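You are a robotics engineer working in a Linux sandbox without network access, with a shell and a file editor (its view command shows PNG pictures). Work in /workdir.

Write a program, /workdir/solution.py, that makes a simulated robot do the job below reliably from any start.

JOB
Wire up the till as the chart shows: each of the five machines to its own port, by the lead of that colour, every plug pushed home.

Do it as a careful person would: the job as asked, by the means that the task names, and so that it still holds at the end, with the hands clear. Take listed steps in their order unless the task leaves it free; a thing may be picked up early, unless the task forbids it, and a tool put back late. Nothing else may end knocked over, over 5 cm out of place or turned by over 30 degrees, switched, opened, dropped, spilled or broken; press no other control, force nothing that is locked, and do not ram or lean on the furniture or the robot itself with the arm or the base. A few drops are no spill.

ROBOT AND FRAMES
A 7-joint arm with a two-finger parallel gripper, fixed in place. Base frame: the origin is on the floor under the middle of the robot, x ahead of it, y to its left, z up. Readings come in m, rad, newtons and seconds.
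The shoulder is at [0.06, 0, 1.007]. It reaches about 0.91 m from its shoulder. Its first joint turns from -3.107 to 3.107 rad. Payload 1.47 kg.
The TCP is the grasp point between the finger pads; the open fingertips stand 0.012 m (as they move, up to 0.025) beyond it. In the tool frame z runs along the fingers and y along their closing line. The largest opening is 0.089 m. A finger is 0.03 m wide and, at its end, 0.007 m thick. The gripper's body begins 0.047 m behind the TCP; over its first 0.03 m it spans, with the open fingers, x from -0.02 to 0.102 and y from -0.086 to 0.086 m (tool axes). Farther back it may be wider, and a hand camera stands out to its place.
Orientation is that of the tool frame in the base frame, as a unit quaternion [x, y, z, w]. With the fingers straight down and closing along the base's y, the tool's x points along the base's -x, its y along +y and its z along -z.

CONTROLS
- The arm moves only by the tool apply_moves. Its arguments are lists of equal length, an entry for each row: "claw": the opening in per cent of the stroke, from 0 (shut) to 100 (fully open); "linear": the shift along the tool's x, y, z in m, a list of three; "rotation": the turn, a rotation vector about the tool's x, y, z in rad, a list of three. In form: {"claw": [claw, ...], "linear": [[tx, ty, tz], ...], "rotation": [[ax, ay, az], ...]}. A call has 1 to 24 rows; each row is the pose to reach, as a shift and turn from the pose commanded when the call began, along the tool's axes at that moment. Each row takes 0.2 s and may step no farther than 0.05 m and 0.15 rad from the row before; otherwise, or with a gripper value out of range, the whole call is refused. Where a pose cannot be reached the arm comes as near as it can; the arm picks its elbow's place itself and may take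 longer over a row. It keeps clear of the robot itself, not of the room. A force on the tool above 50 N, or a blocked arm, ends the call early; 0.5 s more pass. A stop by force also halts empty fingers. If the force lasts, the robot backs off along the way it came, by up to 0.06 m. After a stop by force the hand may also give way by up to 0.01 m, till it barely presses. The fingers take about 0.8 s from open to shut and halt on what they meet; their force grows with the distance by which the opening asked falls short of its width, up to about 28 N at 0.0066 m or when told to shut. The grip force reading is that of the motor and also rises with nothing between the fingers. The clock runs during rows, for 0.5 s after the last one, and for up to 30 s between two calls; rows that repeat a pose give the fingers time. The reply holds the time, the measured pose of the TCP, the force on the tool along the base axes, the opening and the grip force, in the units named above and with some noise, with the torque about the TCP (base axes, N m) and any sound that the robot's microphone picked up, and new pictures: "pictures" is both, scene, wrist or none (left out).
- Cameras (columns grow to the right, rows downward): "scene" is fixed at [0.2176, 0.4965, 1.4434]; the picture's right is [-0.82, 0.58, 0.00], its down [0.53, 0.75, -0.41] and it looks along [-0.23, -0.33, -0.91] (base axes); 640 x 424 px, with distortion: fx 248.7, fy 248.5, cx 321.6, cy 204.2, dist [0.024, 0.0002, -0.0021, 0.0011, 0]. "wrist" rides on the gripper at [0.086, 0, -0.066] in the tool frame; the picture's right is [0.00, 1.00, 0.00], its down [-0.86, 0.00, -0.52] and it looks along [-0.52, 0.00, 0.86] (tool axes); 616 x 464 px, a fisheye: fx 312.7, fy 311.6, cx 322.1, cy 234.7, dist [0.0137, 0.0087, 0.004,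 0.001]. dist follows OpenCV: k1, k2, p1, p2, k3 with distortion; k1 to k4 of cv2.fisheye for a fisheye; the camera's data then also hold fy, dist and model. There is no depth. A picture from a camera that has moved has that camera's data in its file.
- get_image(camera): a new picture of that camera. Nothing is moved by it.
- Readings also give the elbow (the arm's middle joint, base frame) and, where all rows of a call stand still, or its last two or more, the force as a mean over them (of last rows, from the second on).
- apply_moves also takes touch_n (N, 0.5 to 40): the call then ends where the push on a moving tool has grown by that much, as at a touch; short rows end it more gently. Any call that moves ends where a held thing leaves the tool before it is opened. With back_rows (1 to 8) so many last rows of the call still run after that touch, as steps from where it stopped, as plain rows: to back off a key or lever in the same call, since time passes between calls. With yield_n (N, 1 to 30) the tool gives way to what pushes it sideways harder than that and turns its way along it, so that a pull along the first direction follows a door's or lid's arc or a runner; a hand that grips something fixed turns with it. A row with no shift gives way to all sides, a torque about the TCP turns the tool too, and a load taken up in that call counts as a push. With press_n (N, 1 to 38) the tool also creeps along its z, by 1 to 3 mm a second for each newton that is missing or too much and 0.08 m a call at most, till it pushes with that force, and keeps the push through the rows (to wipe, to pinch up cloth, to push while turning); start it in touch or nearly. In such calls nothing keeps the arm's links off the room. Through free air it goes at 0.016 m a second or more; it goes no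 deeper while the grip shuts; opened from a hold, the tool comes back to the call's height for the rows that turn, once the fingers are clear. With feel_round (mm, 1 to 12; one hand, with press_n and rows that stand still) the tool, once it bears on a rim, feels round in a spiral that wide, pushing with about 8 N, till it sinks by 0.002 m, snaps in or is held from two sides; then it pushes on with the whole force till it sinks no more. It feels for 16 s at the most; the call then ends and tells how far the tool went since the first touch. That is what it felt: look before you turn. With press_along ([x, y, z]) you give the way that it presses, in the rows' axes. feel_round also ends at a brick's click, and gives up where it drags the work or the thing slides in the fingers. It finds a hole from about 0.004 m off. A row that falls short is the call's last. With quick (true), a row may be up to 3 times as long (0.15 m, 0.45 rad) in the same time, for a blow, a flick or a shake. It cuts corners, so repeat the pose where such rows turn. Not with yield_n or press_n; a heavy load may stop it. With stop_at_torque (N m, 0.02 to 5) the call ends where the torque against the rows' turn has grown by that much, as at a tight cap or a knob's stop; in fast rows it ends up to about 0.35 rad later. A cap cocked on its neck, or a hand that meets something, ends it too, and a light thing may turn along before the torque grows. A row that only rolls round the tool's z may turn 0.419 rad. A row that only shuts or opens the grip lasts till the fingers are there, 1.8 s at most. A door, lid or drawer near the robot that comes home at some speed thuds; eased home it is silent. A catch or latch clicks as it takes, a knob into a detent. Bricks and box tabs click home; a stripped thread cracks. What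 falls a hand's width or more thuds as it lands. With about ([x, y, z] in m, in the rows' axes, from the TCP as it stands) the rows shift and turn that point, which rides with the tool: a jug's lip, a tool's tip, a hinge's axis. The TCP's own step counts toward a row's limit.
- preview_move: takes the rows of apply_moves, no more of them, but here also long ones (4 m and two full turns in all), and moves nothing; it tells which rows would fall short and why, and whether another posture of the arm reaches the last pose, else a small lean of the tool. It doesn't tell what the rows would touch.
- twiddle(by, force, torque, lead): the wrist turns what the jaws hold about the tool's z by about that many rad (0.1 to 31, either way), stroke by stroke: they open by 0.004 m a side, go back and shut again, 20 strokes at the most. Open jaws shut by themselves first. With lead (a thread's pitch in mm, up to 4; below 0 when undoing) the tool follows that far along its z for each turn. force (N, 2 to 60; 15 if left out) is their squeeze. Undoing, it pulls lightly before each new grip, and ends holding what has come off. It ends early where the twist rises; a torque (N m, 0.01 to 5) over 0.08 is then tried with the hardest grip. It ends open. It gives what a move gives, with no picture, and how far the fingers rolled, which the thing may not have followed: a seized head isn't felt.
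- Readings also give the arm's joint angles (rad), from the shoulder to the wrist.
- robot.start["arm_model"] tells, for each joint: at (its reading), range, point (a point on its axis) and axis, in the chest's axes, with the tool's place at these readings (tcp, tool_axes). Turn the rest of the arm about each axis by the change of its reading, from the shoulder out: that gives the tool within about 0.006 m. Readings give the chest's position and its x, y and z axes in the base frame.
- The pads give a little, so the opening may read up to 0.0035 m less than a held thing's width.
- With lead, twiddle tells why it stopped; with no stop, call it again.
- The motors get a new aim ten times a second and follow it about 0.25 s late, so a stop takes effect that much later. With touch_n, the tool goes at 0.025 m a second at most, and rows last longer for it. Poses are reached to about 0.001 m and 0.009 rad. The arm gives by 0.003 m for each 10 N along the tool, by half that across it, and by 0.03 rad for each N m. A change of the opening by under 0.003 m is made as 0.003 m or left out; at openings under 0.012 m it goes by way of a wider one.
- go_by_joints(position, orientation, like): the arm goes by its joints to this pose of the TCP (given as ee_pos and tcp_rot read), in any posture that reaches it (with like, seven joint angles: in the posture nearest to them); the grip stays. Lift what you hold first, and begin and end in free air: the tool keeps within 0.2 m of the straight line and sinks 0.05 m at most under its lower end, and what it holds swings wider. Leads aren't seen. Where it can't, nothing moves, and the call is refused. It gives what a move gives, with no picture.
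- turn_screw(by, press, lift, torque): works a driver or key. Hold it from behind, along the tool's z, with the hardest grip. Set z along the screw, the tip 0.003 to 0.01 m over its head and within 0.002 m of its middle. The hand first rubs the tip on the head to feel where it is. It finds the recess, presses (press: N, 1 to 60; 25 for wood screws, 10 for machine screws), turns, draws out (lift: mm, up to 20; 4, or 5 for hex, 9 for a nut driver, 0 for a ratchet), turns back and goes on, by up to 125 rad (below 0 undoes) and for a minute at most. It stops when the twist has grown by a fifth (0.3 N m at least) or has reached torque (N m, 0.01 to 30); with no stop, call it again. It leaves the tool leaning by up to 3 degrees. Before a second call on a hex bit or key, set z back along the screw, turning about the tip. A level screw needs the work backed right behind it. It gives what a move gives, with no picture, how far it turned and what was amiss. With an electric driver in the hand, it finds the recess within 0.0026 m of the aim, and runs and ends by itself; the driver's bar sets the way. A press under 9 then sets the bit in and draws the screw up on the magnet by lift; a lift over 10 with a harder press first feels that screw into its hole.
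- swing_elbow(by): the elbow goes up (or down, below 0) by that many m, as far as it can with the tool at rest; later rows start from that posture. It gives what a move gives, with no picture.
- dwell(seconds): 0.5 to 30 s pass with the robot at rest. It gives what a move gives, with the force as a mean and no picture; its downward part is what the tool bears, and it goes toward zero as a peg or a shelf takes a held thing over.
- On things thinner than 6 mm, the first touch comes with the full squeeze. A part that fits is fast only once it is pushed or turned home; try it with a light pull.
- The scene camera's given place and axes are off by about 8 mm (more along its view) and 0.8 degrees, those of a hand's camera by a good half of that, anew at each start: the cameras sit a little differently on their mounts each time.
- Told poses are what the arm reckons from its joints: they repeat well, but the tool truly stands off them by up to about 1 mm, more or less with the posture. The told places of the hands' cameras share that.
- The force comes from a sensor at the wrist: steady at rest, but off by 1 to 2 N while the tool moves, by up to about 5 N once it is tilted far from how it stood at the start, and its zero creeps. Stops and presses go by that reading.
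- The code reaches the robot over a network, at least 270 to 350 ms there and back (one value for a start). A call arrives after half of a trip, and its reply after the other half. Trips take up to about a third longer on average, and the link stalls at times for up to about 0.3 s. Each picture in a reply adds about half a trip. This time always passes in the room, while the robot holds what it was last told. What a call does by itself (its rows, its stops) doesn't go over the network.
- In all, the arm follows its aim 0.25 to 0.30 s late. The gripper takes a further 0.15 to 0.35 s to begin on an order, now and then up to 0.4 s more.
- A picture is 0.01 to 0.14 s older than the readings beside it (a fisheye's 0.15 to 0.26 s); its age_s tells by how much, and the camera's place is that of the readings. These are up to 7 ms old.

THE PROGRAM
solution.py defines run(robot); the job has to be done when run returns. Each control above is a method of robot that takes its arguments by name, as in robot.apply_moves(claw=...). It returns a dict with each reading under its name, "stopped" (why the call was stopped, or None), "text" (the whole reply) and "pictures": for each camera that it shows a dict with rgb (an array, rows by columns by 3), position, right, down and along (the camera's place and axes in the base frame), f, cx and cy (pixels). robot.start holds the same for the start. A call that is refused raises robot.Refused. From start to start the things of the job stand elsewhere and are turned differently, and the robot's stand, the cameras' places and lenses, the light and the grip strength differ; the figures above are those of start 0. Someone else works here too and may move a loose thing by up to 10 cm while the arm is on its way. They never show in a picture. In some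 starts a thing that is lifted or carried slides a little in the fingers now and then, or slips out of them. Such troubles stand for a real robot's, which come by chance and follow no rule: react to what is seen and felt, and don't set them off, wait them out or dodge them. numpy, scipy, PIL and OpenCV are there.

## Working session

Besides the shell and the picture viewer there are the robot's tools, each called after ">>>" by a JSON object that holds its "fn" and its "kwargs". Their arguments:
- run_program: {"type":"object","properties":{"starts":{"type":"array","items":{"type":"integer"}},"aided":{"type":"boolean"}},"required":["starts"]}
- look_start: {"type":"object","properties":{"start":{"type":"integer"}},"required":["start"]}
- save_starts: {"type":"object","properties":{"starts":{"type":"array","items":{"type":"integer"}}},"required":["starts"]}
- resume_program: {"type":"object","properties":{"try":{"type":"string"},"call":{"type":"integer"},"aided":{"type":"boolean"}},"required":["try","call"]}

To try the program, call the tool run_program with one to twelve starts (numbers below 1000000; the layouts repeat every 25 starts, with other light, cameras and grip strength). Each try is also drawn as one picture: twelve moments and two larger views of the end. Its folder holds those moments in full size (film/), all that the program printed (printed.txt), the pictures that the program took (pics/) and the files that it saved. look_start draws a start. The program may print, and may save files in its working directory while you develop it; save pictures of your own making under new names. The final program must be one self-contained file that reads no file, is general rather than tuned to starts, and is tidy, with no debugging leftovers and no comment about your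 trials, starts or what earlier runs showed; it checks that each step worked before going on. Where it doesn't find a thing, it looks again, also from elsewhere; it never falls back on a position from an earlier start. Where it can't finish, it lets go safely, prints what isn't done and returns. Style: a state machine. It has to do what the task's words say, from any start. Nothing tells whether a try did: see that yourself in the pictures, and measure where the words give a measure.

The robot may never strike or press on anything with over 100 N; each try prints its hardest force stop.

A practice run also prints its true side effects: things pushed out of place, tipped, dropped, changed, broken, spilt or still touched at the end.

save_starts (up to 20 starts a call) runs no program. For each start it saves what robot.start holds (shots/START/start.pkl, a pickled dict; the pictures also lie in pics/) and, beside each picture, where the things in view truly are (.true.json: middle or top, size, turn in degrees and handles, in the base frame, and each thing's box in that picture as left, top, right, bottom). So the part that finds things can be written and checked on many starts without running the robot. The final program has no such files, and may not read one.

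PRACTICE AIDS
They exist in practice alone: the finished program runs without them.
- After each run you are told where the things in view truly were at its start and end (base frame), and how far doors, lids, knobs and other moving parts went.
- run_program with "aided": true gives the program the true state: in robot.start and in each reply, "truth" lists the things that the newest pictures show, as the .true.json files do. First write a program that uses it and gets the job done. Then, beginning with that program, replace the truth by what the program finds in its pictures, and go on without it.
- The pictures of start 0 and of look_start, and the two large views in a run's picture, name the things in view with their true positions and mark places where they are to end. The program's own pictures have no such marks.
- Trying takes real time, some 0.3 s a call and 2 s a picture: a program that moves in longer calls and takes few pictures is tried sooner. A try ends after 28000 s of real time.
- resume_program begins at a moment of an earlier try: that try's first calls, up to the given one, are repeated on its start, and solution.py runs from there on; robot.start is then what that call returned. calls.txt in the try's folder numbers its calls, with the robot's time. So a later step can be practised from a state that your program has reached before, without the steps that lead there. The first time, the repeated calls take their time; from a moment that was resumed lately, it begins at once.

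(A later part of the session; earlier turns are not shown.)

```bash
cd /workdir && cat geo.py
```

```text
"""Wires up the till: plugs each lead into its machine and into the till's port of the same colour.

Places are given in the frame of the machine row: s runs along it to the left, d out from its face
towards the robot, h up from the table. A pose is (s, d, h, yaw, lean, roll); yaw 0 faces the machines.
"""
from collections import Counter, namedtuple
from itertools import product

import cv2
import numpy as np
from scipy.optimize import least_squares
from scipy.spatial.transform import Rotation

UP = np.array([0.0, 0.0, 1.0])
OUT = np.array([0.0, 1.0, 0.0])

# The equipment. A port's shade is that of its machine's face; its lean lets the hand clear the machine.
Port = namedtuple("Port", "machine colour s shade lean")
PORTS = [Port("scanner", "red", 0.315, 0.15, 0.55), Port("printer", "blue", 0.190, 0.6, 0.38),
         Port("till", "red", 0.086, 0.15, 0.2), Port("till", "blue", 0.043, 0.15, 0.12),
         Port("till", "yellow", 0.0, 0.15, 0.12), Port("till", "green", -0.043, 0.15, 0.12),
         Port("till", "black", -0.086, 0.15, 0.12), Port("card reader", "yellow", -0.165, 0.2, 0.12),
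         Port("display", "green", -0.2525, 0.15, 0.42), Port("battery", "black", -0.348, 0.45, 0.3)]
Lead = namedtuple("Lead", "length width nose socket paint")
LEADS = {"red": Lead(0.424, 0.018, 0.009, (0.0135, 0.006), (0.7, 0.12, 0.1)),
         "blue": Lead(0.346, 0.016, 0.013, (0.013, 0.009), (0.12, 0.25, 0.7)),
         "yellow": Lead(0.360, 0.018, 0.009, (0.0135, 0.006), (0.75, 0.62, 0.08)),
         "green": Lead(0.405, 0.021, 0.009, (0.0155, 0.006), (0.1, 0.5, 0.22)),
         "black": Lead(0.457, 0.012, 0.010, (0.005, 0.005), (0.12, 0.12, 0.12))}
PORT_HEIGHT = 0.038
PLUG_LENGTH, PLUG_HEIGHT, SLEEVE_WIDTH = 0.030, 0.012, 0.008
USUAL_TABLE_HEIGHT = 0.74
# Boxes round the machines and their rail: least and greatest s, d and h.
MACHINES = [(0.28, 0.35, -0.12, 0.0, 0.0, 0.08), (0.285, 0.345, -0.10, -0.027, 0.0, 0.138),
            (0.13, 0.25, -0.16, 0.0, 0.0, 0.112), (0.135, 0.245, -0.16, -0.012, 0.0, 0.12),
            (-0.11, 0.11, -0.16, 0.0, 0.0, 0.076), (-0.2, -0.13, -0.16, 0.0, 0.0, 0.066),
            (-0.287, -0.218, -0.1, 0.0, 0.0, 0.066), (-0.305, -0.2, -0.1, -0.055, 0.0, 0.225),
            (-0.39, -0.307, -0.16, 0.0, 0.0, 0.116), (-0.41, 0.38, -0.17, 0.003, 0.0, 0.007)]

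# The hand.
STROKE = 0.089
FINGER_TIP, FINGER_WIDTH, FINGER_THICKNESS = 0.025, 0.030, 0.007
FINGERTIPS, CAMERA = np.array([0.0, 0.0, FINGER_TIP]), np.array([0.086, 0.0, -0.066])
FINGERS_DOWN = np.array([[0.0, -1.0, 0.0], [-1.0, 0.0, 0.0], [0.0, 0.0, -1.0]])


# ---------------------------------------------------------------- geometry

def rot(vector):
    return Rotation.from_rotvec(vector).as_matrix()


def rotvec(matrix):
    return Rotation.from_matrix(matrix).as_rotvec()


def wrap(angle):
    return (angle + np.pi) % (2 * np.pi) - np.pi


def heading(yaw):
    return np.array([np.sin(yaw), -np.cos(yaw), 0.0])


def yaw_of(vector):
    return np.arctan2(vector[..., 0], -vector[..., 1])


def tool_axes(yaw, lean, roll):
    """The camera's side of the hand looks along yaw; lean tips the fingers that way, roll to the left of it."""
    return Rotation.from_euler("ZYX", [yaw, -roll, -lean]).as_matrix() @ FINGERS_DOWN


def pose_placing(point, place, yaw, lean=0.0, roll=0.0):
    """The pose that brings a point of the hand (tool frame) to a place."""
    return np.r_[place - tool_axes(yaw, lean, roll) @ point, yaw, lean, roll]


def shifted(pose, shift):
    return np.r_[pose[:3] + shift, pose[3:]]


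def tilted(pose, pivot, angle):
    """The pose, leaning farther by an angle about a place."""
    return pose_placing(tool_axes(*pose[3:]).T @ (pivot - pose[:3]), pivot, pose[3], pose[4] + angle, pose[5])


def distance(a, b):
    return np.linalg.norm(a[..., :2] - b[..., :2], axis=-1)


def port_place(port):
    return np.array([port.s, 0.0, PORT_HEIGHT])


def partner(port):
    return next(other for other in PORTS if other.colour == port.colour and other != port)


def seated_box(port):
    """The box round a plug in this port."""
    half = LEADS[port.colour].width / 2
    return port.s - half, port.s + half, 0.0, PLUG_LENGTH + 0.005, PORT_HEIGHT - PLUG_HEIGHT / 2, PORT_HEIGHT + PLUG_HEIGHT / 2


class Row:
    """Where the machine row stands in the base frame."""

    def __init__(self, x, y, z, yaw):
        self.origin, self.yaw = np.array([x, y, z]), yaw
        self.axes = rot(UP * (yaw + np.pi / 2))

    def to_base(self, p, R):
        return self.origin + self.axes @ p, self.axes @ R

    def from_base(self, p, R):
        return self.axes.T @ (p - self.origin), self.axes.T @ R


BASE = Row(0.0, 0.0, USUAL_TABLE_HEIGHT, -np.pi / 2)


def hand_parts(opening):
    """The hand as convex parts, each a list of corners in the tool frame."""
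    def prism(x0, x1, outline):
        return np.array([(x, y, z) for x in (x0, x1) for y, z in outline])

    parts = [prism(-0.027, 0.027, [(-0.053, -0.047), (0.053, -0.047), (-0.053, -0.08), (0.053, -0.08)]),
             prism(-0.038, 0.038, [(-0.053, -0.09), (0.053, -0.09), (-0.055, -0.19), (0.055, -0.19)]),
             prism(-0.061, -0.03, [(-0.02, -0.08), (0.02, -0.08), (-0.02, -0.12), (0.02, -0.12)]),
             prism(0.07, 0.103, [(-0.017, -0.047), (0.017, -0.047), (-0.017, -0.095), (0.017, -0.095)])]
    rise = 0.013 * (opening / STROKE) ** 3
    finger = [(0.015, [(0, FINGER_TIP), (0.007, FINGER_TIP), (0, 0.008), (0.007, 0.008)]),
              (0.016, [(0, 0.008), (0.013, 0.008), (0, -0.03), (0.018, -0.02)]),
              (0.012, [(0.018, -0.02), (0.052, -0.04), (0.052, -0.056), (0.0, -0.05)])]
    for side in (1, -1):
        for x, outline in finger:
            parts.append(prism(-x, x, [(side * (opening / 2 + y), z - rise) for y, z in outline]))
    return parts


def hand_points(pose, opening):
    """Points all over the hand."""
    shares = np.linspace(0, 1, 7)[:, None, None]
    i, j = np.triu_indices(8, 1)
    points = np.concatenate([(part[i] * shares + part[j] * (1 - shares)).reshape(-1, 3) for part in hand_parts(opening)])
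    return pose[:3] + points @ tool_axes(*pose[3:]).T


def clearance(pose, opening, boxes):
    """How far the hand keeps from these boxes."""
    points, boxes = hand_points(pose, opening)[:, None], np.array(boxes)
    return np.maximum(boxes[:, 0::2] - points, points - boxes[:, 1::2]).max(2).min()


def raised(pose, opening, height):
    """The pose, raised where need be so that the hand keeps this high over the table."""
    return shifted(pose, UP * max(height - hand_points(pose, opening)[:, 2].min(), 0.0))


# ---------------------------------------------------------------- finding the row

class View:
    """A picture of the wrist camera. mount is the camera's shift and turn from its told place."""

    def __init__(self, reply, row, mount):
        picture = reply["pictures"]["wrist"]
        self.rgb, self.opening = picture["rgb"], reply["grip_width"]
        axes = np.stack([picture["right"], picture["down"], picture["along"]], 1)
        self.told = np.array(picture["position"]), Rotation.from_matrix(axes).as_matrix()
        self.told_tool = np.array(reply["ee_pos"]), Rotation.from_quat(reply["tcp_rot"]).as_matrix()
        self.f, self.c = np.array([picture["f"], picture["fy"]]), np.array([picture["cx"], picture["cy"]])
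        self.k = np.array(picture["dist"])
        self.place(row, mount)

    def place(self, row, mount):
        p, R = self.told
        self.p, self.R = row.from_base(p + R @ mount[:3], R @ rot(mount[3:]))
        self.tool = row.from_base(*self.told_tool)

    def stretch(self, angle):
        a, k = angle * angle, self.k
        return 1 + a * (k[0] + a * (k[1] + a * (k[2] + a * k[3])))

    def project(self, points):
        local = (points - self.p) @ self.R
        radius = np.maximum(np.hypot(local[..., 0], local[..., 1]), 1e-9)
        angle = np.arctan2(radius, local[..., 2])
        return local[..., :2] * (angle * self.stretch(angle) / radius)[..., None] * self.f + self.c

    def ray(self, pixel):
        offset = (pixel - self.c) / self.f
        angle = radius = max(np.linalg.norm(offset), 1e-9)
        for _ in range(8):
            angle = radius / self.stretch(angle)
        return self.R @ np.r_[offset * np.sin(angle) / radius, np.cos(angle)]

    def sample(self, image, points, interpolation=cv2.INTER_LINEAR):
        pixels = self.project(points).astype(np.float32)
        return cv2.remap(image, pixels[..., 0], pixels[..., 1], interpolation)


def coloured_spots(view):
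    """Yields the colour and place of each small coloured patch, supposing it to lie at the ports' height."""
    h, s, v = np.moveaxis(cv2.cvtColor(view.rgb, cv2.COLOR_RGB2HSV).astype(int), -1, 0)
    masks = {"red": (s > 100) & ((h < 9) | (h > 168)), "yellow": (s > 110) & (h > 17) & (h < 36),
             "green": (s > 95) & (h > 50) & (h < 87), "blue": (s > 115) & (h > 101) & (h < 122)}
    for colour, mask in masks.items():
        mask = cv2.morphologyEx((mask & (v > 35)).astype(np.uint8), cv2.MORPH_CLOSE, np.ones((3, 3), np.uint8))
        _, _, stats, centres = cv2.connectedComponentsWithStats(mask)
        for stat, centre in zip(stats[1:], centres[1:]):
            ray = view.ray(centre)
            if stat[4] >= 6 and ray[2] < -0.3:
                depth = (PORT_HEIGHT - view.p[2]) / ray[2]
                if max(stat[2:4]) * depth / view.f[0] < 0.05:
                    yield colour, (view.p + ray * depth)[:2]


def spot_row(view):
    """The row whose ports best fit the coloured spots in a view placed in the base's axes, and about how many fit."""
    found = list(coloured_spots(view))
    best, best_score = None, 0.0
    if not found:
        return best, best_score
    spots, along = np.array([place for _, place in found]), np.array([port.s for port in PORTS])
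    alike = np.array([[colour == port.colour for port in PORTS] for colour, _ in found])
    pairs = np.argwhere(alike)
    for i, a in pairs:
        for j, b in pairs:
            span, line = along[a] - along[b], spots[i] - spots[j]
            if span < 0.08 or abs(np.hypot(*line) - span) > 0.006 + 0.07 * span:
                continue
            left = line / span
            origin = (spots[i] + spots[j] - left * (along[a] + along[b])) / 2
            miss = np.linalg.norm(spots[:, None] - (origin + along[:, None] * left), axis=2)
            score = np.exp(-0.5 * (np.where(alike, miss, 1.0).min(0) / 0.008) ** 2).sum()
            if score > best_score and 0.3 < origin @ [left[1], -left[0]] < 0.9:
                best, best_score = Row(*origin, USUAL_TABLE_HEIGHT, np.arctan2(-left[0], left[1])), score
    return best, best_score


def match_port(view, port, search):
    """The pixel where a port shows, within search (m) of where it is expected, or None."""
    cell, lead, guess = 0.00025, LEADS[port.colour], port_place(port)
    depth, pixel = np.linalg.norm(guess - view.p), view.project(guess)
    if (pixel < 20).any() or (pixel > np.array(view.rgb.shape[1::-1]) - 20).any() or view.p[1] < 0.33 * depth:
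        return None
    n = int(search / cell)
    S, H = np.meshgrid(np.arange(-72 - n, 73 + n) * cell, np.arange(-54 - n, 55 + n) * cell)
    pattern = np.full((109, 145, 3), port.shade, np.float32)
    for (w, h), paint in (((0.029, 0.023), (0.7,) * 3), ((0.0266, 0.0206), lead.paint), (lead.socket, (0.08,) * 3)):
        cover = np.clip(0.5 - np.maximum(abs(S) - w / 2, abs(H) - h / 2) / cell, 0, 1)[n:-n, n:-n, None]
        pattern += (cover * (paint - pattern)).astype(np.float32)
    pattern = cv2.GaussianBlur(pattern, (0, 0), max(1.0, 0.9 * depth / view.f[0] / cell))
    patch = view.sample(view.rgb, guess + np.stack([S, 0 * S, H], -1), cv2.INTER_CUBIC).astype(np.float32) / 255
    score = cv2.matchTemplate(*(a - cv2.GaussianBlur(a, (0, 0), 10) for a in (patch, pattern)), cv2.TM_CCOEFF_NORMED)
    r, c = np.unravel_index(score.argmax(), score.shape)
    if score[r, c] < 0.7 or not (0 < r < 2 * n and 0 < c < 2 * n):
        return None
    ds, dh = (0.5 * (a - b) / (a - 2 * top + b) for a, top, b in (score[r, c - 1:c + 2], score[r - 1:r + 2, c]))
    return view.project(guess + cell * np.array([c - n + ds, 0, r - n + dh]))


def sight_ports(views, row, mount, search):
    """The view, the port and the pixel for each port that shows."""
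    for view in views:
        view.place(row, mount)
    sightings = [(view, port, match_port(view, port, search)) for view in views for port in PORTS]
    return [sighting for sighting in sightings if sighting[2] is not None]


def focused(views, row, mount, search):
    """The row, shifted in or out to where most ports show at their true size."""
    rows = [Row(*(row.origin + row.axes @ OUT * shift), row.yaw) for shift in np.linspace(-0.028, 0.028, 9)]
    return max(rows, key=lambda row: len(sight_ports(views, row, mount, search)))


def calibrate(views, row, mount, height_doubt, searches):
    """Fits the row's place and the camera's mount to the ports seen. Gives None where too few of them fit."""
    x, height = np.r_[mount, row.origin, row.yaw], row.origin[2]

    def misfit(x):
        for view in views:
            view.place(Row(*x[6:]), x[:6])
        errors = [view.project(port_place(port)) - pixel for view, port, pixel in seen]
        return np.concatenate(errors + [x[:3] / 0.01, x[3:6] / 0.02, [(x[8] - height) / height_doubt]])

    for search in searches:
        seen = sight_ports(views, Row(*x[6:]), x[:6], search)
        if len(seen) < 10:
            return None
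        x = least_squares(misfit, x, loss="soft_l1", f_scale=0.5, x_scale=0.001).x
    if np.median(abs(misfit(x))) > 0.6 or len({port for _, port, _ in seen}) < 7 or len({view for view, _, _ in seen}) < 4:
        return None
    return Row(*x[6:]), x[:6]
```

```bash
cd /workdir && cat see.py arm.py dev.py
```

```text
# ---------------------------------------------------------------- finding plugs and cables

CELL, CABLE_STEP = 0.001, 0.006
CORNER = np.array([-0.52, -0.03])
GRID = np.stack(np.meshgrid(CORNER[0] + CELL * np.arange(1000), CORNER[1] + CELL * np.arange(380), [0.0], indexing="ij"), -1)[:, :, 0]
TABLE, UNSEEN = "table", "unseen"
CODES = {name: code for code, name in enumerate([UNSEEN, TABLE, *LEADS])}
# Each paint's direction in log(red / green) and log(blue / green), counted from the table's colour, and its least strength.
HUES = {"red": ((0.995, 0.1), 0.27), "blue": ((-0.7, 0.715), 0.45), "yellow": ((0.05, -1.0), 0.27), "green": ((-0.96, -0.29), 0.25)}
Plug = namedtuple("Plug", "colour place yaw pitch score")


def cell_of(place):
    return np.clip(np.rint((place[..., :2] - CORNER) / CELL).astype(int), 0, np.array(GRID.shape[:2]) - 1)


def disc(radius):
    return cv2.getStructuringElement(cv2.MORPH_ELLIPSE, (2 * radius + 1,) * 2)


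def unhidden(view):
    """The part of the picture that the hand leaves free."""
    free = np.zeros(view.rgb.shape[:2], np.uint8)
    cv2.circle(free, np.rint(view.c).astype(int).tolist(), int(1.05 * view.f[0]), 1, -1)
    p, R = view.tool
    for part in hand_parts(view.opening)[4:]:
        cv2.fillConvexPoly(free, cv2.convexHull(np.rint(view.project(p + part @ R.T)).astype(np.int32)), 0)
    free[-20:] = 0
    return cv2.erode(free, disc(4), borderValue=0)


class Map:
    """What a view shows at a level above the table, cell by cell: a lead's colour, the table, or nothing."""

    def __init__(self, view, level=PLUG_HEIGHT / 2):
        self.eye, self.level = view.p, level
        points = GRID + level * UP
        s, d = GRID[..., 0], GRID[..., 1]
        seen = (view.sample(unhidden(view), points, cv2.INTER_NEAREST) > 0) & (d > 0.005)
        seen &= np.linalg.norm(points - view.p, axis=2) < 1.9 * (view.p[2] - level)
        light = np.log(cv2.GaussianBlur(view.sample(view.rgb, points).astype(np.float32), (0, 0), 0.6) + 8)
        light -= np.median(light[seen & (abs(s) < 0.4) & (d < 0.28)], axis=0)
        tint = light[..., (0, 2)] - light[..., 1:2]
        bright = light.mean(2)
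        self.codes = np.full(seen.shape, CODES[TABLE], np.uint8)
        for colour, (hue, least) in HUES.items():
            self.codes[tint @ hue > np.maximum(least, 0.88 * np.linalg.norm(tint, axis=2))] = CODES[colour]
        plain = self.codes == CODES[TABLE]
        ground = np.where(seen & plain & (bright > -0.7), bright, 0.0)
        dark = cv2.medianBlur(np.clip(128 + 100 * ground, 0, 255).astype(np.uint8), 45) / 100 - 1.28 - bright
        black = (cv2.erode(plain.astype(np.uint8), disc(2)) > 0) & (dark > 0.15) & (dark + tint @ (-1.2, 1.8) > 0.62)
        self.codes[black | plain & (dark > 0.6) & (cv2.dilate(black.astype(np.uint8), disc(2)) > 0)] = CODES["black"]
        bare = seen & (np.linalg.norm(tint, axis=2) < 0.08) & (bright > -0.6)
        _, parts, stats, _ = cv2.connectedComponentsWithStats(cv2.morphologyEx(bare.astype(np.uint8), cv2.MORPH_OPEN, disc(4)))
        top = np.isin(parts, np.unique(parts[(parts > 0) & (abs(s) < 0.39) & (d < 0.29)]))
        hull = cv2.convexHull(np.argwhere(top | (abs(s) < 0.39) & (d < 0.28))[:, ::-1].astype(np.int32))
        self.codes[~seen | (cv2.fillConvexPoly(np.zeros(seen.shape, np.uint8), hull, 1) == 0)] = CODES[UNSEEN]

    def patch(self, place, yaw, length, width):
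        """The cells of a rectangle."""
        a, b = np.meshgrid(*(np.linspace(-size / 2, size / 2, round(size / CELL) + 1) for size in (length, width)))
        cells = cell_of(place + a[..., None] * heading(yaw) + b[..., None] * heading(yaw + np.pi / 2))
        return self.codes[cells[..., 0], cells[..., 1]]

    def shadow_of(self, points):
        """Where points above or below the level show on it."""
        return self.eye + (points - self.eye) * ((self.level - self.eye[2]) / (points[:, 2] - self.eye[2]))[:, None]

    def blot(self, box):
        """Marks what a box hides as unseen."""
        corners = np.array([(s, d, h) for s in box[0:2] for d in box[2:4] for h in box[4:6]])
        outline = cv2.convexHull(cell_of(self.shadow_of(corners))[:, ::-1].astype(np.int32))
        cv2.fillConvexPoly(self.codes, outline, CODES[UNSEEN])
        cv2.polylines(self.codes, [outline], True, CODES[UNSEEN], 4)

    def fill_in(self, other):
        self.codes = np.where(self.codes == CODES[UNSEEN], other.codes, self.codes)

    def match(self, plug, reach):
        """How well a plug's outline fits the cells of its colour, for each shift by up to reach cells."""
        half, size, width = 40, 81, LEADS[plug.colour].width
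        i, j = cell_of(plug.place)
        patch = np.pad(self.codes, half + reach)[i:i + size + 2 * reach, j:j + size + 2 * reach]
        axes = tool_axes(plug.yaw, plug.pitch, 0.0)

        def outline(back, front, across, high):
            corners = np.array([(a, b, c) for a in (back, front) for b in (-across / 2, across / 2) for c in (-high / 2, high / 2)])
            cells = (self.shadow_of(plug.place + corners @ axes.T) - plug.place)[:, 1::-1] / CELL + half
            fine = cv2.fillConvexPoly(np.zeros((4 * size, 4 * size), np.float32), cv2.convexHull(np.rint(4 * cells + 1.5).astype(np.int32)), 1.0)
            return cv2.resize(fine, (size, size), interpolation=cv2.INTER_AREA)

        body = outline(-PLUG_LENGTH / 2, PLUG_LENGTH / 2, width, PLUG_HEIGHT - 0.002)
        tail = outline(-0.038, -0.019, 0.002, 0.002)
        rim = cv2.dilate(body, disc(4)) * (1 - body) * (1 - outline(-0.03, 0.0, 0.009, 0.006))
        weight = 0.85 * (body - rim) / (body.sum() + rim.sum()) + 0.15 * tail / tail.sum()
        evidence = (patch == CODES[plug.colour]).astype(np.float32) - (patch == CODES[TABLE])
        return cv2.matchTemplate(evidence, weight, cv2.TM_CCORR)

    def plugs(self, colour):
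        """The plugs of a colour, supposing them to lie flat on the table."""
        mask = cv2.morphologyEx((self.codes == CODES[colour]).astype(np.uint8), cv2.MORPH_CLOSE, disc(2))
        _, _, stats, centres = cv2.connectedComponentsWithStats(cv2.morphologyEx(mask, cv2.MORPH_OPEN, disc(4)))
        found = []
        for stat, centre in zip(stats[1:], centres[1:]):
            if 100 < stat[4] < 1500:
                rough = fit_plug([self], colour, CORNER + centre[::-1] * CELL, 12, np.arange(-np.pi, np.pi, np.pi / 12))
                found.append(orient([self], rough))
        return [plug for plug in found if plug.score > 0.45]

    def cable(self, plug):
        """Points along the cable behind a plug, each with the yaw that leads back towards the plug."""
        own = cv2.blur((self.codes == CODES[plug.colour]).astype(np.float32), (3, 3))
        turns, ahead = np.linspace(-0.4, 0.4, 17), np.arange(1, 21)[:, None] * CELL
        place, yaw, points = plug.place - heading(plug.yaw) * PLUG_LENGTH / 2, plug.yaw, []
        while len(points) < 50:
            support = [own[tuple(cell_of(place - ahead * heading(yaw + turn)).T)].mean() - 0.1 * abs(turn) for turn in turns]
            if max(support) < 0.15 and len(points) > 4:
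                break
            yaw += turns[np.argmax(support)]
            place = place - CABLE_STEP * heading(yaw)
            points.append((place, yaw))
        return points

    def crowded(self, colour, place, yaw, length, width):
        """Whether another lead shows where the fingers would stand round a thing of this length and width."""
        codes = self.patch(place, yaw, length, width + 0.026)
        return ((codes > CODES[TABLE]) & (codes != CODES[colour])).sum() > 20

    def hidden(self, plug):
        """Whether a part of a plug's top doesn't show."""
        codes = self.patch(plug.place, plug.yaw, PLUG_LENGTH - 0.006, LEADS[plug.colour].width - 0.004)
        return (codes == CODES[plug.colour]).mean() < 0.96

    def free_spot(self, near, colour=TABLE, allowed=True):
        """A place with room round it, close to near. Only the given colour may lie there."""
        free = (self.codes == CODES[TABLE]) | (self.codes == CODES[colour])
        room = cv2.distanceTransform(cv2.morphologyEx(free.astype(np.uint8), cv2.MORPH_CLOSE, disc(1)), cv2.DIST_L2, 3) * CELL
        allowed = allowed & (abs(GRID[..., 0] + 0.02) < 0.38) & (abs(GRID[..., 1] - 0.165) < 0.08)
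        merit = np.minimum(room, 0.038) - 0.12 * distance(GRID, near) - 1.0 * ~allowed
        return GRID[np.unravel_index(merit.argmax(), merit.shape)]

    def seat_gap(self, port):
        """How far the plug in a port stands out from home, or None if there is no plug. For a map at the ports' level."""
        i, j = cell_of(np.array([port.s, 0.0]))
        widths = (self.codes[i - 18:i + 19, j:j + 60] == CODES[port.colour]).sum(0)
        body = np.percentile(widths[17:28], 75)
        if body < 0.85 * LEADS[port.colour].width / CELL:
            return None
        # The plug's back is where the width drops to that of the cable's sleeve.
        wide = np.clip((widths[27:48] - SLEEVE_WIDTH / CELL) / (body - SLEEVE_WIDTH / CELL) * 2 - 0.5, 0, 1)
        gap = (26.5 + np.minimum.accumulate(wide * (widths[27:48] < body + 6)).sum()) * CELL - PLUG_LENGTH
        return gap if gap < LEADS[port.colour].nose else None


def fit_plug(maps, colour, guess, reach, yaws, pitches=(0.0,), lifts=(0.0,)):
    """The plug near a guess that best fits the maps; in doubt it lies flat. Pitch raises its nose, lift all of it."""
    fits = []
    for yaw, pitch, lift in product(yaws, pitches, lifts):
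        height = lift + (PLUG_HEIGHT * np.cos(pitch) + PLUG_LENGTH * abs(np.sin(pitch))) / 2
        plug = Plug(colour, GRID[tuple(cell_of(guess))] + UP * height, yaw, pitch, None)
        scores = np.mean([table.match(plug, reach) for table in maps], axis=0)
        shift = np.array(np.unravel_index(scores.argmax(), scores.shape)) - reach
        fits.append(plug._replace(place=plug.place + np.r_[shift * CELL, 0], score=scores.max()))
    return max(fits, key=lambda plug: plug.score - 0.025 * (plug.place[2] > PLUG_HEIGHT / 2 + 0.0001))


def orient(maps, rough):
    """The plug that lies along the line of a rough one. Its back is the end at which the cable leaves."""
    fits = [fit_plug(maps, rough.colour, rough.place, 16, rough.yaw + turn + np.arange(-0.21, 0.22, 0.03)) for turn in (0, np.pi)]
    return max(fits, key=lambda plug: plug.score + 0.015 * min(max(len(table.cable(plug)) for table in maps), 15))


class Scene:
    """What some views show: the gap of each plug in a port, the loose plugs by colour, and a map of the table."""

    def __init__(self, views, ports):
        self.views, self.gaps = views, {}
        raised = [Map(view, PORT_HEIGHT) for view in views] if ports else []
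        for port in ports:
            near = sorted((m for m in raised if abs(m.eye[0] - port.s) < 0.21), key=lambda m: np.linalg.norm(m.eye - port_place(port)))
            gaps = [gap for gap in (m.seat_gap(port) for m in near) if gap is not None]
            if gaps:
                self.gaps[port] = gaps[0]
        maps = [self.map_of(view) for view in views]
        self.loose = {colour: self.best_plugs(maps, colour) for colour in LEADS}
        self.table = maps[0]
        self.table.codes = np.max([table.codes for table in maps], axis=0)

    def map_of(self, view):
        """A map of the table without the plugs that sit in ports."""
        table = Map(view)
        for port in self.gaps:
            table.blot(seated_box(port))
        return table

    def free_ends(self, colour):
        return sum(port.colour == colour and port not in self.gaps for port in PORTS)

    def best_plugs(self, maps, colour):
        if not self.free_ends(colour):
            return []
        sightings = [(plug.score - 0.5 * distance(plug.place, table.eye), plug) for table in maps for plug in table.plugs(colour)]
        plugs = []
        for _, plug in sorted(sightings, key=lambda sighting: -sighting[0]):
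            if all(distance(plug.place, other.place) > 0.025 for other in plugs):
                plugs.append(plug)
        return plugs[:self.free_ends(colour)]

    def obstacles(self):
        return MACHINES + [seated_box(port) for port in self.gaps]


# ---------------------------------------------------------------- the arm

class Arm:
    """The robot, moved and read in the row's frame."""

    def __init__(self, robot):
        self.robot, self.reply = robot, robot.start
        self.row, self.mount = BASE, np.zeros(6)
        self.shoulder = np.array(robot.start["arm_model"]["point"][0]) + robot.start["chest position"]
        self.claw = 100.0

    def bearing(self, place):
        """The yaw in which a place lies from the shoulder."""
        return yaw_of(place - self.row.from_base(self.shoulder, np.eye(3))[0])

    def unwound(self, yaw, place):
        """The same yaw, counted so that the wrist's last joint stays within its range at that place."""
        return self.bearing(place) + wrap(yaw - self.bearing(place))

    @property
    def tool(self):
        return self.row.from_base(np.array(self.reply["ee_pos"]), Rotation.from_quat(self.reply["tcp_rot"]).as_matrix())

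    @property
    def pose(self):
        p, R = self.tool
        yaw, roll, lean = Rotation.from_matrix(R @ FINGERS_DOWN.T).as_euler("ZYX")
        return np.r_[p, self.unwound(yaw, p), -lean, -roll]

    def jump(self, pose):
        """Goes to a pose by the joints, into the posture with the elbow up."""
        p, R = self.row.to_base(pose[:3], tool_axes(*pose[3:]))
        bearing = self.bearing(pose[:3])
        like = [wrap(self.row.yaw + bearing), 0.3, 0.0, 2.0, 0.0, 0.9, bearing - pose[3]]
        self.reply = self.robot.go_by_joints(position=p.tolist(), orientation=Rotation.from_matrix(R).as_quat().tolist(), like=like)

    def send(self, poses, **options):
        """Makes one call, with a row for each pose."""
        p, R = self.tool
        self.reply = self.robot.apply_moves(
            claw=[self.claw] * len(poses), linear=[(R.T @ (pose[:3] - p)).round(6).tolist() for pose in poses],
            rotation=[rotvec(R.T @ tool_axes(*pose[3:])).round(6).tolist() for pose in poses], **options)

    def move(self, *poses, step=0.035, rest=1, **options):
        """Goes through the poses and tells whether it got to the last one."""
        path, last = [], self.pose
        for pose in poses:
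            change = pose - last
            rows = int(max(np.linalg.norm(change[:3]) / step, np.linalg.norm(change[3:]) / 0.12)) + 1
            path += [last + change * k / rows for k in range(1, rows + 1)]
            last = pose
        path += [last] * rest
        retries = 3
        while path:
            part, path = (path[:20], path[20:]) if len(path) > 24 else (path, [])
            self.send(part, **options)
            if retries and "robot's body" in (self.reply["stopped"] or self.reply["text"]):
                retries -= 1
                self.raise_elbow()
                path = part[np.linalg.norm((part - self.pose) * [1, 1, 1, 0.3, 0.3, 0.3], axis=1).argmin():] + path
            elif self.reply["stopped"] or "out of reach" in self.reply["text"]:
                return False
        return True

    def raise_elbow(self):
        """Turning the hand swings the elbow sideways. This takes it up again where it nears the post behind the shoulder."""
        if self.reply["elbow"][0] < self.shoulder[0] - 0.02:
            self.reply = self.robot.swing_elbow(by=0.1)

    def aim_fingers(self, opening):
        """Sets the opening that the fingers take during the next move."""
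        self.claw = 100 * opening / STROKE

    def set_fingers(self, opening):
        self.aim_fingers(opening)
        self.send([self.pose] * 4)

    def push(self, newtons, goal):
        """Pushes towards the machines while the hand strains towards a pose, and tells whether something snapped."""
        rows = [self.pose + (goal - self.pose) * min(k / 3, 1) for k in range(1, 9)]
        self.send(rows, press_n=newtons, press_along=(self.tool[1].T @ -OUT).tolist())
        return "snap" in self.reply["text"]

    def look(self):
        self.reply = {**self.reply, **self.robot.get_image(camera="wrist")}
        return View(self.reply, self.row, self.mount)



# ======== development hooks ========
import pickle,time,traceback,sys
LOG=[]; ARM=[]; OUTF=open('log.txt','w'); SUMMARY=[]
def say(*a): print(*a,file=OUTF,flush=True)
def _swivel(r):
    q=r['joint angles']; return 'q3 %.2f q4 %.2f q7 %.2f'%(q[2],q[3],q[6])
class Spy:
    def __init__(s,robot): s.r=robot; s.n=0; s.start=robot.start; s.Refused=robot.Refused; s.last=robot.start
    def __getattr__(s,name):
        def call(**kw):
            f=sys._getframe(1); tags=[]
            while f and len(tags)<3:
                if f.f_code.co_name not in ('move','send','run','run0','look','call','wrapped'): tags.append(f.f_code.co_name)
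                f=f.f_back
                if f and f.f_code.co_name in('run0','run'): break
            try: o=getattr(s.r,name)(**kw)
            except Exception as e: say('REFUSED',name,e); SUMMARY.append('REFUSED'); raise
            s.n+=1; s.last=m={**s.last,**o} if name=='get_image' else o
            arm=ARM[0]; old=arm.reply; arm.reply=m
            opts=' '.join(f'{k}={v}' for k,v in kw.items() if k in('touch_n','press_n','feel_round'))
            if o.get('pictures'):
                LOG.append(dict(m,call=s.n,tag='/'.join(tags),row=np.r_[arm.row.origin,arm.row.yaw],mount=arm.mount,pictures={k:dict(v,rgb=cv2.imencode('.png',v['rgb'])[1]) for k,v in o['pictures'].items()})); say('#%d pic%d %s'%(s.n,len(LOG)-1,'/'.join(tags)))
                if 'truth' in m and JOB[0].scene: say('   TRUE',' '.join('%s(%d,%d,%d,%d%s)'%(c[:3],*(p*1000).round(),np.degrees(y),'' if abs(t['tilt']-90)<4 else ' t%d'%t['tilt']) for c,p,y,t in true_plugs(m,arm.row) if p[1]>0.0175 or p[2]<0.03))
            if name!='get_image':
                po=arm.pose
                say('#%d %s t%.0f'%(s.n,'/'.join(tags),m['time_s']),(po[:3]*1000).round(1).tolist(),po[3:].round(2).tolist(),'F',arm.force.round(1).tolist(),'w%.1f'%(m['grip_width']*1000),_swivel(m),opts,('STOP '+o['stopped'].replace('the force on the tool changed by as much as was asked','touch').split('; the commanded')[0][:90]) if o.get('stopped') else '',('rel %s'%((po-JOB[0].pose_in_port(0))[:3]*1000).round(1).tolist()) if {'push','find_socket','push_home'}&set(tags) else '')
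                for l in o['text'].split('\n'):
                    if l.split(':')[0] not in ('time_s','ee_pos','tcp_rot','force','mean force','moment','grip_width','grasp_force','joint angles','elbow','chest position','chest axes',"joints allow a turn about the tool's z of",'truth','stopped') and not l.startswith(('stopped in row','taken')): say('      ',l[:200])
            arm.reply=old
            return o
        return call
Arm.force=property(lambda self:self.row.axes.T @ self.reply.get("mean force", self.reply["force"]))
JOB=[]; INJECT=False; RNG=np.random.default_rng()
_init=Job.__init__
def _init2(self,robot): _init(self,robot); ARM[:]=[self.arm]; JOB[:]=[self]
Job.__init__=_init2
def _fmt(p): return '%s(%d,%d,%d|%.2f%s)'%(p.colour[:3],*(p.place[:2]*1000).round(),np.degrees(p.yaw),p.score,' h%.0f t%.0f'%(p.place[2]*1000,90+np.degrees(p.pitch)) if p.place[2]>0.0061 else '')
def _wrap(name):
    fn=getattr(Job,name)
    def wrapped(self):
        if name=='choose':
            say('   SEEN',' '.join(_fmt(p) for c in LEADS for p in self.scene.loose[c]),'GAPS',' '.join('%s/%s:%.1f'%(p.machine[:4],p.colour[:3],g*1000) for p,g in self.scene.gaps.items()),'row',self.arm.row.origin.round(4),self.arm.mount.round(4) if not self.filled else '')
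        elif name!='survey':
            say('=====',name,(self.port.machine,self.port.colour) if self.port else '',_fmt(self.plug) if self.plug else '')
            if name=='inspect' and (not SUMMARY or getattr(self,'_lp',None)!=self.port): SUMMARY.append('| %s/%s'%(self.port.machine[:4],self.port.colour[:3])); self._lp=self.port
            if name=='find_socket' and 'truth' in self.arm.reply:
                r=self.robot.get_image(camera='wrist'); T=[t for t in true_plugs(r,self.arm.row) if t[0]==self.port.colour and abs(t[1][0]-self.port.s)<0.02 and t[1][2]>0.025]; p,R=self.arm.tool
                for t in T: say('   INHAND err',((t[1]-p-R@self.held)*1000).round(1).tolist(),'tilt',t[3]['tilt'],'yaw %.0f'%np.degrees(t[2]))
            if name not in('inspect','carry','find_socket','push_home','let_go','find_row','fit_row','feel_table'): SUMMARY.append(name)
        if INJECT and name=='pick' and self.steps.count('pick')==0:
            self._inj=RNG.choice(5,p=[.2,.22,.33,.125,.125]); self.plug=self.plug._replace(pitch=self.plug.pitch+[0,.13,-.13,0,0][self._inj])
        elif name=='pick': self._inj=0
        if INJECT and name=='carry': self.held=self.held+self.arm.tool[1].T@UP*[0,0,0,.002,-.002][self._inj]
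        return fn(self)
    setattr(Job,name,wrapped)
for _n in 'find_row fit_row feel_table survey choose look_closer check inspect put_off draw_out rake tug nudge pick carry find_socket push_home regrip let_go lay_down recover finish'.split():
    if hasattr(Job,_n): _wrap(_n)
def true_plugs(reply,row):
    out=[]
    for t in reply.get('truth',[]):
        if t['name'].endswith(' plug'):
            out.append((t['name'][:-5],row.from_base(np.array(t['centre']),np.eye(3))[0],wrap(np.radians(t['yaw']+90)-row.yaw),t))
    return out
run0=run
def run(robot):
    spy=Spy(robot)
    try: run0(spy)
    except Exception: traceback.print_exc(file=sys.stdout); traceback.print_exc(file=OUTF)
    finally:
        pickle.dump(dict(log=LOG,mount=ARM[0].mount,row=np.r_[ARM[0].row.origin,ARM[0].row.yaw]),open('log.pkl','wb'))
        print(' '.join(SUMMARY),'t=%d'%spy.last['time_s']); OUTF.flush()
```

```bash
cd /workdir && sed -n 1,270p job.py
```

```text
# ---------------------------------------------------------------- the job

LOOKOUT = np.array([0.0, 0.22, 0.30, 2.6, -0.1, 0.0])
CALIBRATION_POSES = np.array([(0.2, 0.11, 0.15, 2.4, -0.3, 0.0), (-0.2, 0.11, 0.15, 2.0, -0.3, 0.0), (0.18, 0.16, 0.14, 0.0, 0.5, -0.3),
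                              (0.05, 0.11, 0.14, -2.0, -0.3, 0.0), (-0.1, 0.11, 0.18, -2.0, 0.3, 0.3)])
SURVEY_POSES = [pose_placing(CAMERA, np.array([s, 0.07, 0.31]), 0.0, 0.18) for s in (0.19, -0.19)]
CLOSE_POSES = [pose_placing(CAMERA, np.array([s, 0.055, 0.22]), 0.0, 0.25) for s in (0.25, 0.0, -0.25)]
CARRY_HEIGHT = 0.064
LOW_GRIP, HIGH_GRIP = 0.0012, 0.0042    # the fingertips over the table; the high grip clears a cable that lies there
MOST_LEAN = 0.55
# Where the plug is offered to its socket, in turn.
OFFERS = 0.001 * np.array([(0, 0, 1), (0, 0, -1.5), (0, 0, 3.5), (2.5, 0, 1), (-2.5, 0, 1), (0, 0, -4), (0, 0, 6)])
# Pushes: newtons, how much higher the hand strains and how much farther it leans. A tilted plug goes home once it is straight.
LIGHT_PUSH, FIRM_PUSH, HARD_PUSH = (10, 0.0, 0.0), (18, 0.001, 0.01), (28, 0.0, 0.04)
NOSE_RAISING, NOSE_LOWERING = [(20, 0.0, 0.1), (22, -0.002, 0.19)], [(20, 0.006, -0.03), (22, 0.011, -0.04)]
FLUSH_GAP, HOME_GAP = 0.002, 0.003      # a plug that seems to stand out farther is pushed again, or counts as not home
TRIES_IN_A_ROW, MOST_TRIES = 7, 28
Pinch = namedtuple("Pinch", "pose opening behind")


def held_point(lean):
    """Where a plug's middle is to lie in the leaning hand: the fingers hold it low and leave its front free."""
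    R = tool_axes(0.0, lean, 0.0)
    toe, heel = R @ [FINGER_WIDTH / 2, 0, FINGER_TIP], R @ [-FINGER_WIDTH / 2, 0, FINGER_TIP]
    return R.T @ [0.0, toe[1] + 0.010, heel[2] + PLUG_HEIGHT / 2 - LOW_GRIP]


def at_height(place, height):
    return np.r_[place[:2], height]


class Job:
    """The state machine: each state is a method that gives the next state."""

    def __init__(self, robot):
        self.robot, self.arm = robot, Arm(robot)
        self.tries = Counter()
        self.port_views = []      # the views to which the row is fitted
        self.scene = None         # the latest survey
        self.filled = set()       # the ports that a plug may be in
        self.snapped = set()      # those in which it was heard to snap
        self.port = None          # the port in hand
        self.plug = None          # the loose plug that is meant for it
        self.table = None         # the map round that plug
        self.covered = False      # whether something hides a part of that plug
        self.lean = None          # how far the hand leans to hold that plug
        self.held = None          # where that plug's middle lies in the hand
        self.steps = []           # what has been done about the port in hand
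        self.checks = Counter()   # how often each port has been checked since the last work on a lead
        self.pushed = set()       # the ports whose plugs had a push in those checks

    def attempt(self, what, most):
        self.tries[what] += 1
        return self.tries[what] <= most

    @property
    def lead(self):
        return LEADS[self.port.colour]

    @property
    def anchor(self):
        """Where the lead leaves the port of its other end."""
        return port_place(partner(self.port)) + OUT * 0.05

    @property
    def opening(self):
        return self.lead.width + 0.010

    def holds(self, width):
        return self.arm.claw == 0 and -0.002 < self.arm.reply["grip_width"] - width < 0.0012

    def holds_plug(self):
        return self.holds(self.lead.width)

    def last_steps(self, *steps):
        return tuple(self.steps[-len(steps):]) == steps

    def pose_holding(self, place, yaw, roll=0.0):
        return pose_placing(self.held, place, yaw, self.lean, roll)

    def pose_in_air(self, place, yaw):
        return self.pose_holding(at_height(place, CARRY_HEIGHT), yaw)

    def pose_in_port(self, gap):
        return self.pose_holding(port_place(self.port) + OUT * (PLUG_LENGTH / 2 + gap), 0.0)

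    def plug_is_crowded(self):
        return self.table.crowded(self.plug.colour, self.plug.place, self.plug.yaw, 0.044, self.lead.width)

    def neighbours(self):
        return [other for plugs in self.scene.loose.values() for other in plugs if 0.01 < distance(self.plug.place, other.place) < 0.042]

    def pick_pose(self, lean, grip=LOW_GRIP):
        plug = self.plug
        pose = pose_placing(held_point(lean), plug.place, self.arm.unwound(plug.yaw, plug.place), lean + plug.pitch)
        return raised(pose, 0.0, grip)

    def distance_wanted(self):
        """How far from the machines the plug has to lie for the hand to take it, wherever that is along the row."""
        points = hand_points(self.pick_pose(self.port.lean), self.opening)
        return self.plug.place[1] - points[points[:, 2] < 0.14, 1].min() + 0.015

    # Getting the bearings.

    def find_row(self):
        """Looks for the coloured ports from high up: where the first picture shows them, then all round."""
        arm = self.arm
        first = spot_row(View(self.robot.start, BASE, arm.mount))
        around = [Row(0.6 * np.cos(yaw), 0.6 * np.sin(yaw), USUAL_TABLE_HEIGHT, yaw) for yaw in (0.8, 0.0, -0.8, -1.6, 1.6)]
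        for arm.row in [row for row in [first[0], *around] if row]:
            try:
                arm.jump(shifted(LOOKOUT, OUT * 0.02 * self.tries["fit"]))
            except self.robot.Refused:
                continue
            view = arm.look()
            view.place(BASE, arm.mount)
            arm.row, score = max(spot_row(view), first, key=lambda found: found[1])
            if score > 5:
                return self.fit_row
        return self.finish

    def fit_row(self):
        """Fits the row's place and the camera's mount to close views of the ports."""
        arm = self.arm
        for pose in CALIBRATION_POSES:
            arm.move(shifted(pose, OUT * 0.02 * self.tries["fit"]))
            self.port_views.append(arm.look())
        row = focused(self.port_views, arm.row, arm.mount, 0.028)
        fit = calibrate(self.port_views, row, arm.mount, 0.01, (0.028, 0.008, 0.003))
        if not fit:
            arm.move(shifted(arm.pose, UP * 0.12))
            return self.find_row if self.attempt("fit", 2) else self.finish
        arm.row, arm.mount = fit
        self.look_over_table()
        return self.feel_table

    def feel_table(self):
        """Touches a bare spot of the table to learn its height."""
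        arm = self.arm
        spot = self.scene.table.free_spot(np.array([0.1 * self.tries["feel"], 0.15]))
        pose = pose_placing(FINGERTIPS, spot, 0.0)
        arm.aim_fingers(0.0)
        arm.move(shifted(pose, UP * 0.1), shifted(pose, UP * 0.02))
        touched = not arm.move(shifted(pose, -UP * 0.005), step=0.002, touch_n=2)
        rise = arm.pose[2] - pose[2] + 0.0004
        arm.move(shifted(pose, UP * 0.1))
        if touched and abs(rise) < 0.0025:
            row = Row(*(arm.row.origin + UP * rise), arm.row.yaw)
            arm.row, arm.mount = calibrate(self.port_views, row, arm.mount, 1e-5, (0.003,)) or (row, arm.mount)
        elif self.attempt("feel", 2):
            self.look_over_table()
            return self.feel_table
        return self.survey

    # Deciding what to do next.

    def look_over_table(self):
        arm = self.arm
        near, far = sorted(SURVEY_POSES, key=lambda pose: abs(pose[0] - arm.pose[0]))
        arm.aim_fingers(STROKE)
        arm.move(near)
        first = arm.look()
        arm.jump(far)
        self.scene = Scene([first, arm.look()], self.filled)

    def survey(self):
        self.look_over_table()
        return self.choose

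    def look_closer(self):
        arm, views = self.arm, list(self.scene.views)
        for pose in sorted(CLOSE_POSES, key=lambda pose: abs(pose[0] - arm.pose[0])):
            arm.move(pose)
            views.append(arm.look())
        self.scene = Scene(views, self.filled)
        return self.choose

    def open_ports(self):
        return [port for port in PORTS if port not in self.snapped or self.scene.gaps.get(port, np.inf) > HOME_GAP]

    def doubtful_ports(self):
        """The ports whose plugs seem home, but have yet to have their last push or don't look flush."""
        return [port for port in PORTS if port not in self.open_ports() and self.checks[port] < 3
                and (port not in self.pushed or self.scene.gaps[port] > FLUSH_GAP)]

    def count_empty(self, port):
        self.filled.discard(port)
        self.snapped.discard(port)

    def choose(self):
        """Finishes a lead that is begun, else takes a short one near the machines, whose loop will cover least of the others."""
        scene, looked_closer = self.scene, len(self.scene.views) > len(SURVEY_POSES)

        def rank(port):
            out = np.mean([plug.place[1] for plug in scene.loose[port.colour]] or 1.0) + 0.35 * LEADS[port.colour].length
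            return self.tries[port] // TRIES_IN_A_ROW, port != self.port, scene.free_ends(port.colour), out

        ports = [port for port in self.open_ports() if self.tries[port] < MOST_TRIES]
        # The till's end of a lead waits for the machine's end.
        waiting = [partner(port) for port in ports if port.machine != "till" and self.tries[port] < MOST_TRIES / 2]
        port = min((port for port in ports if port not in waiting), key=rank, default=None)
        if not looked_closer and (not port or port in self.filled or len(scene.loose[port.colour]) < scene.free_ends(port.colour)):
            return self.look_closer
        if not port:
            return self.check if self.doubtful_ports() else self.finish
        self.tries[port] += 1
        self.checks, self.pushed = Counter(), set()
        if port != self.port:
            self.port, self.steps = port, []
        if port in self.filled:
            return self.regrip
        if not scene.loose[port.colour]:
            return self.put_off
        self.plug = max(scene.loose[port.colour], key=lambda plug: plug.place[0] * (port.s - partner(port).s))
        return self.inspect

    def put_off(self):
        """Leaves this port till the other leads have had their turn."""
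        self.tries[self.port] += -self.tries[self.port] % TRIES_IN_A_ROW
        return self.survey

    def inspect(self):
        """Looks at the plug from close by."""
        arm, colour = self.arm, self.port.colour
        for _ in range(3):
            expected, above = self.plug, shifted(self.pick_pose(self.port.lean), UP * 0.1)
            above[1] = max(above[1], 0.10)
            arm.move(above)
            self.table = self.scene.map_of(arm.look())
            plugs = [plug for plug in self.table.plugs(colour) if distance(plug.place, expected.place) < 0.12]
            if not plugs:
                return self.survey
            plug = self.plug = max(plugs, key=lambda plug: plug.score - 4 * distance(plug.place, expected.place))
            if distance(plug.place, expected.place) < 0.02 and abs(wrap(plug.yaw - expected.yaw)) < 0.4:
                break
        # A second view, from one side, shows whether the plug is tilted and whether a cable hangs over it.
        aside = min((shifted(above, heading(plug.yaw + np.pi / 2) * side) for side in (0.11, -0.11)),
                    key=lambda pose: distance(pose, np.array([0.0, 0.2])) + 10 * max(0.10 - pose[1], 0.0))
        arm.move(aside)
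        maps = [self.table, self.scene.map_of(arm.look())]
        plug = orient(maps, plug)
        self.plug = fit_plug(maps, colour, plug.place, 4, plug.yaw + np.arange(-0.12, 0.13, 0.03), np.arange(-0.48, 0.25, 0.06), (0.0, 0.003))
        self.table.fill_in(self.scene.table)
        self.covered = any(table.hidden(self.plug) for table in maps)
        return self.judge_room

    def judge_room(self):
        """Decides whether the hand can take the plug where it lies, or how to make room first."""
        pinch = self.pinch()
        leans = [lean for lean in np.arange(self.port.lean, MOST_LEAN + 0.01, 0.14)
                 if clearance(self.pick_pose(lean), self.opening, self.scene.obstacles()) > 0.003]
        if not leans:
            can_rake = self.rake_pose() is not None and not self.last_steps("rake", "rake", "rake")
            if can_rake and (not pinch or pinch.behind > 0.07 or self.last_steps("tug", "tug")):
                return self.rake
            return self.tug if pinch else self.put_off
        self.lean = leans[0]
        # A high grip gets past a cable beside the plug, but in a hand that leans far it is too weak.
        hemmed_in = self.plug_is_crowded() and (self.neighbours() or self.covered or self.lean > 0.25)
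        if pinch and (self.last_steps("fumble") or hemmed_in and not self.last_steps("tug", "tug")):
            return self.tug
        if self.last_steps("fumble") and self.nudge_ways():
            return self.nudge
        return self.put_off if self.last_steps("fumble", "fumble") else self.pick

    # Making room round a plug.

    def rake_pose(self):
```

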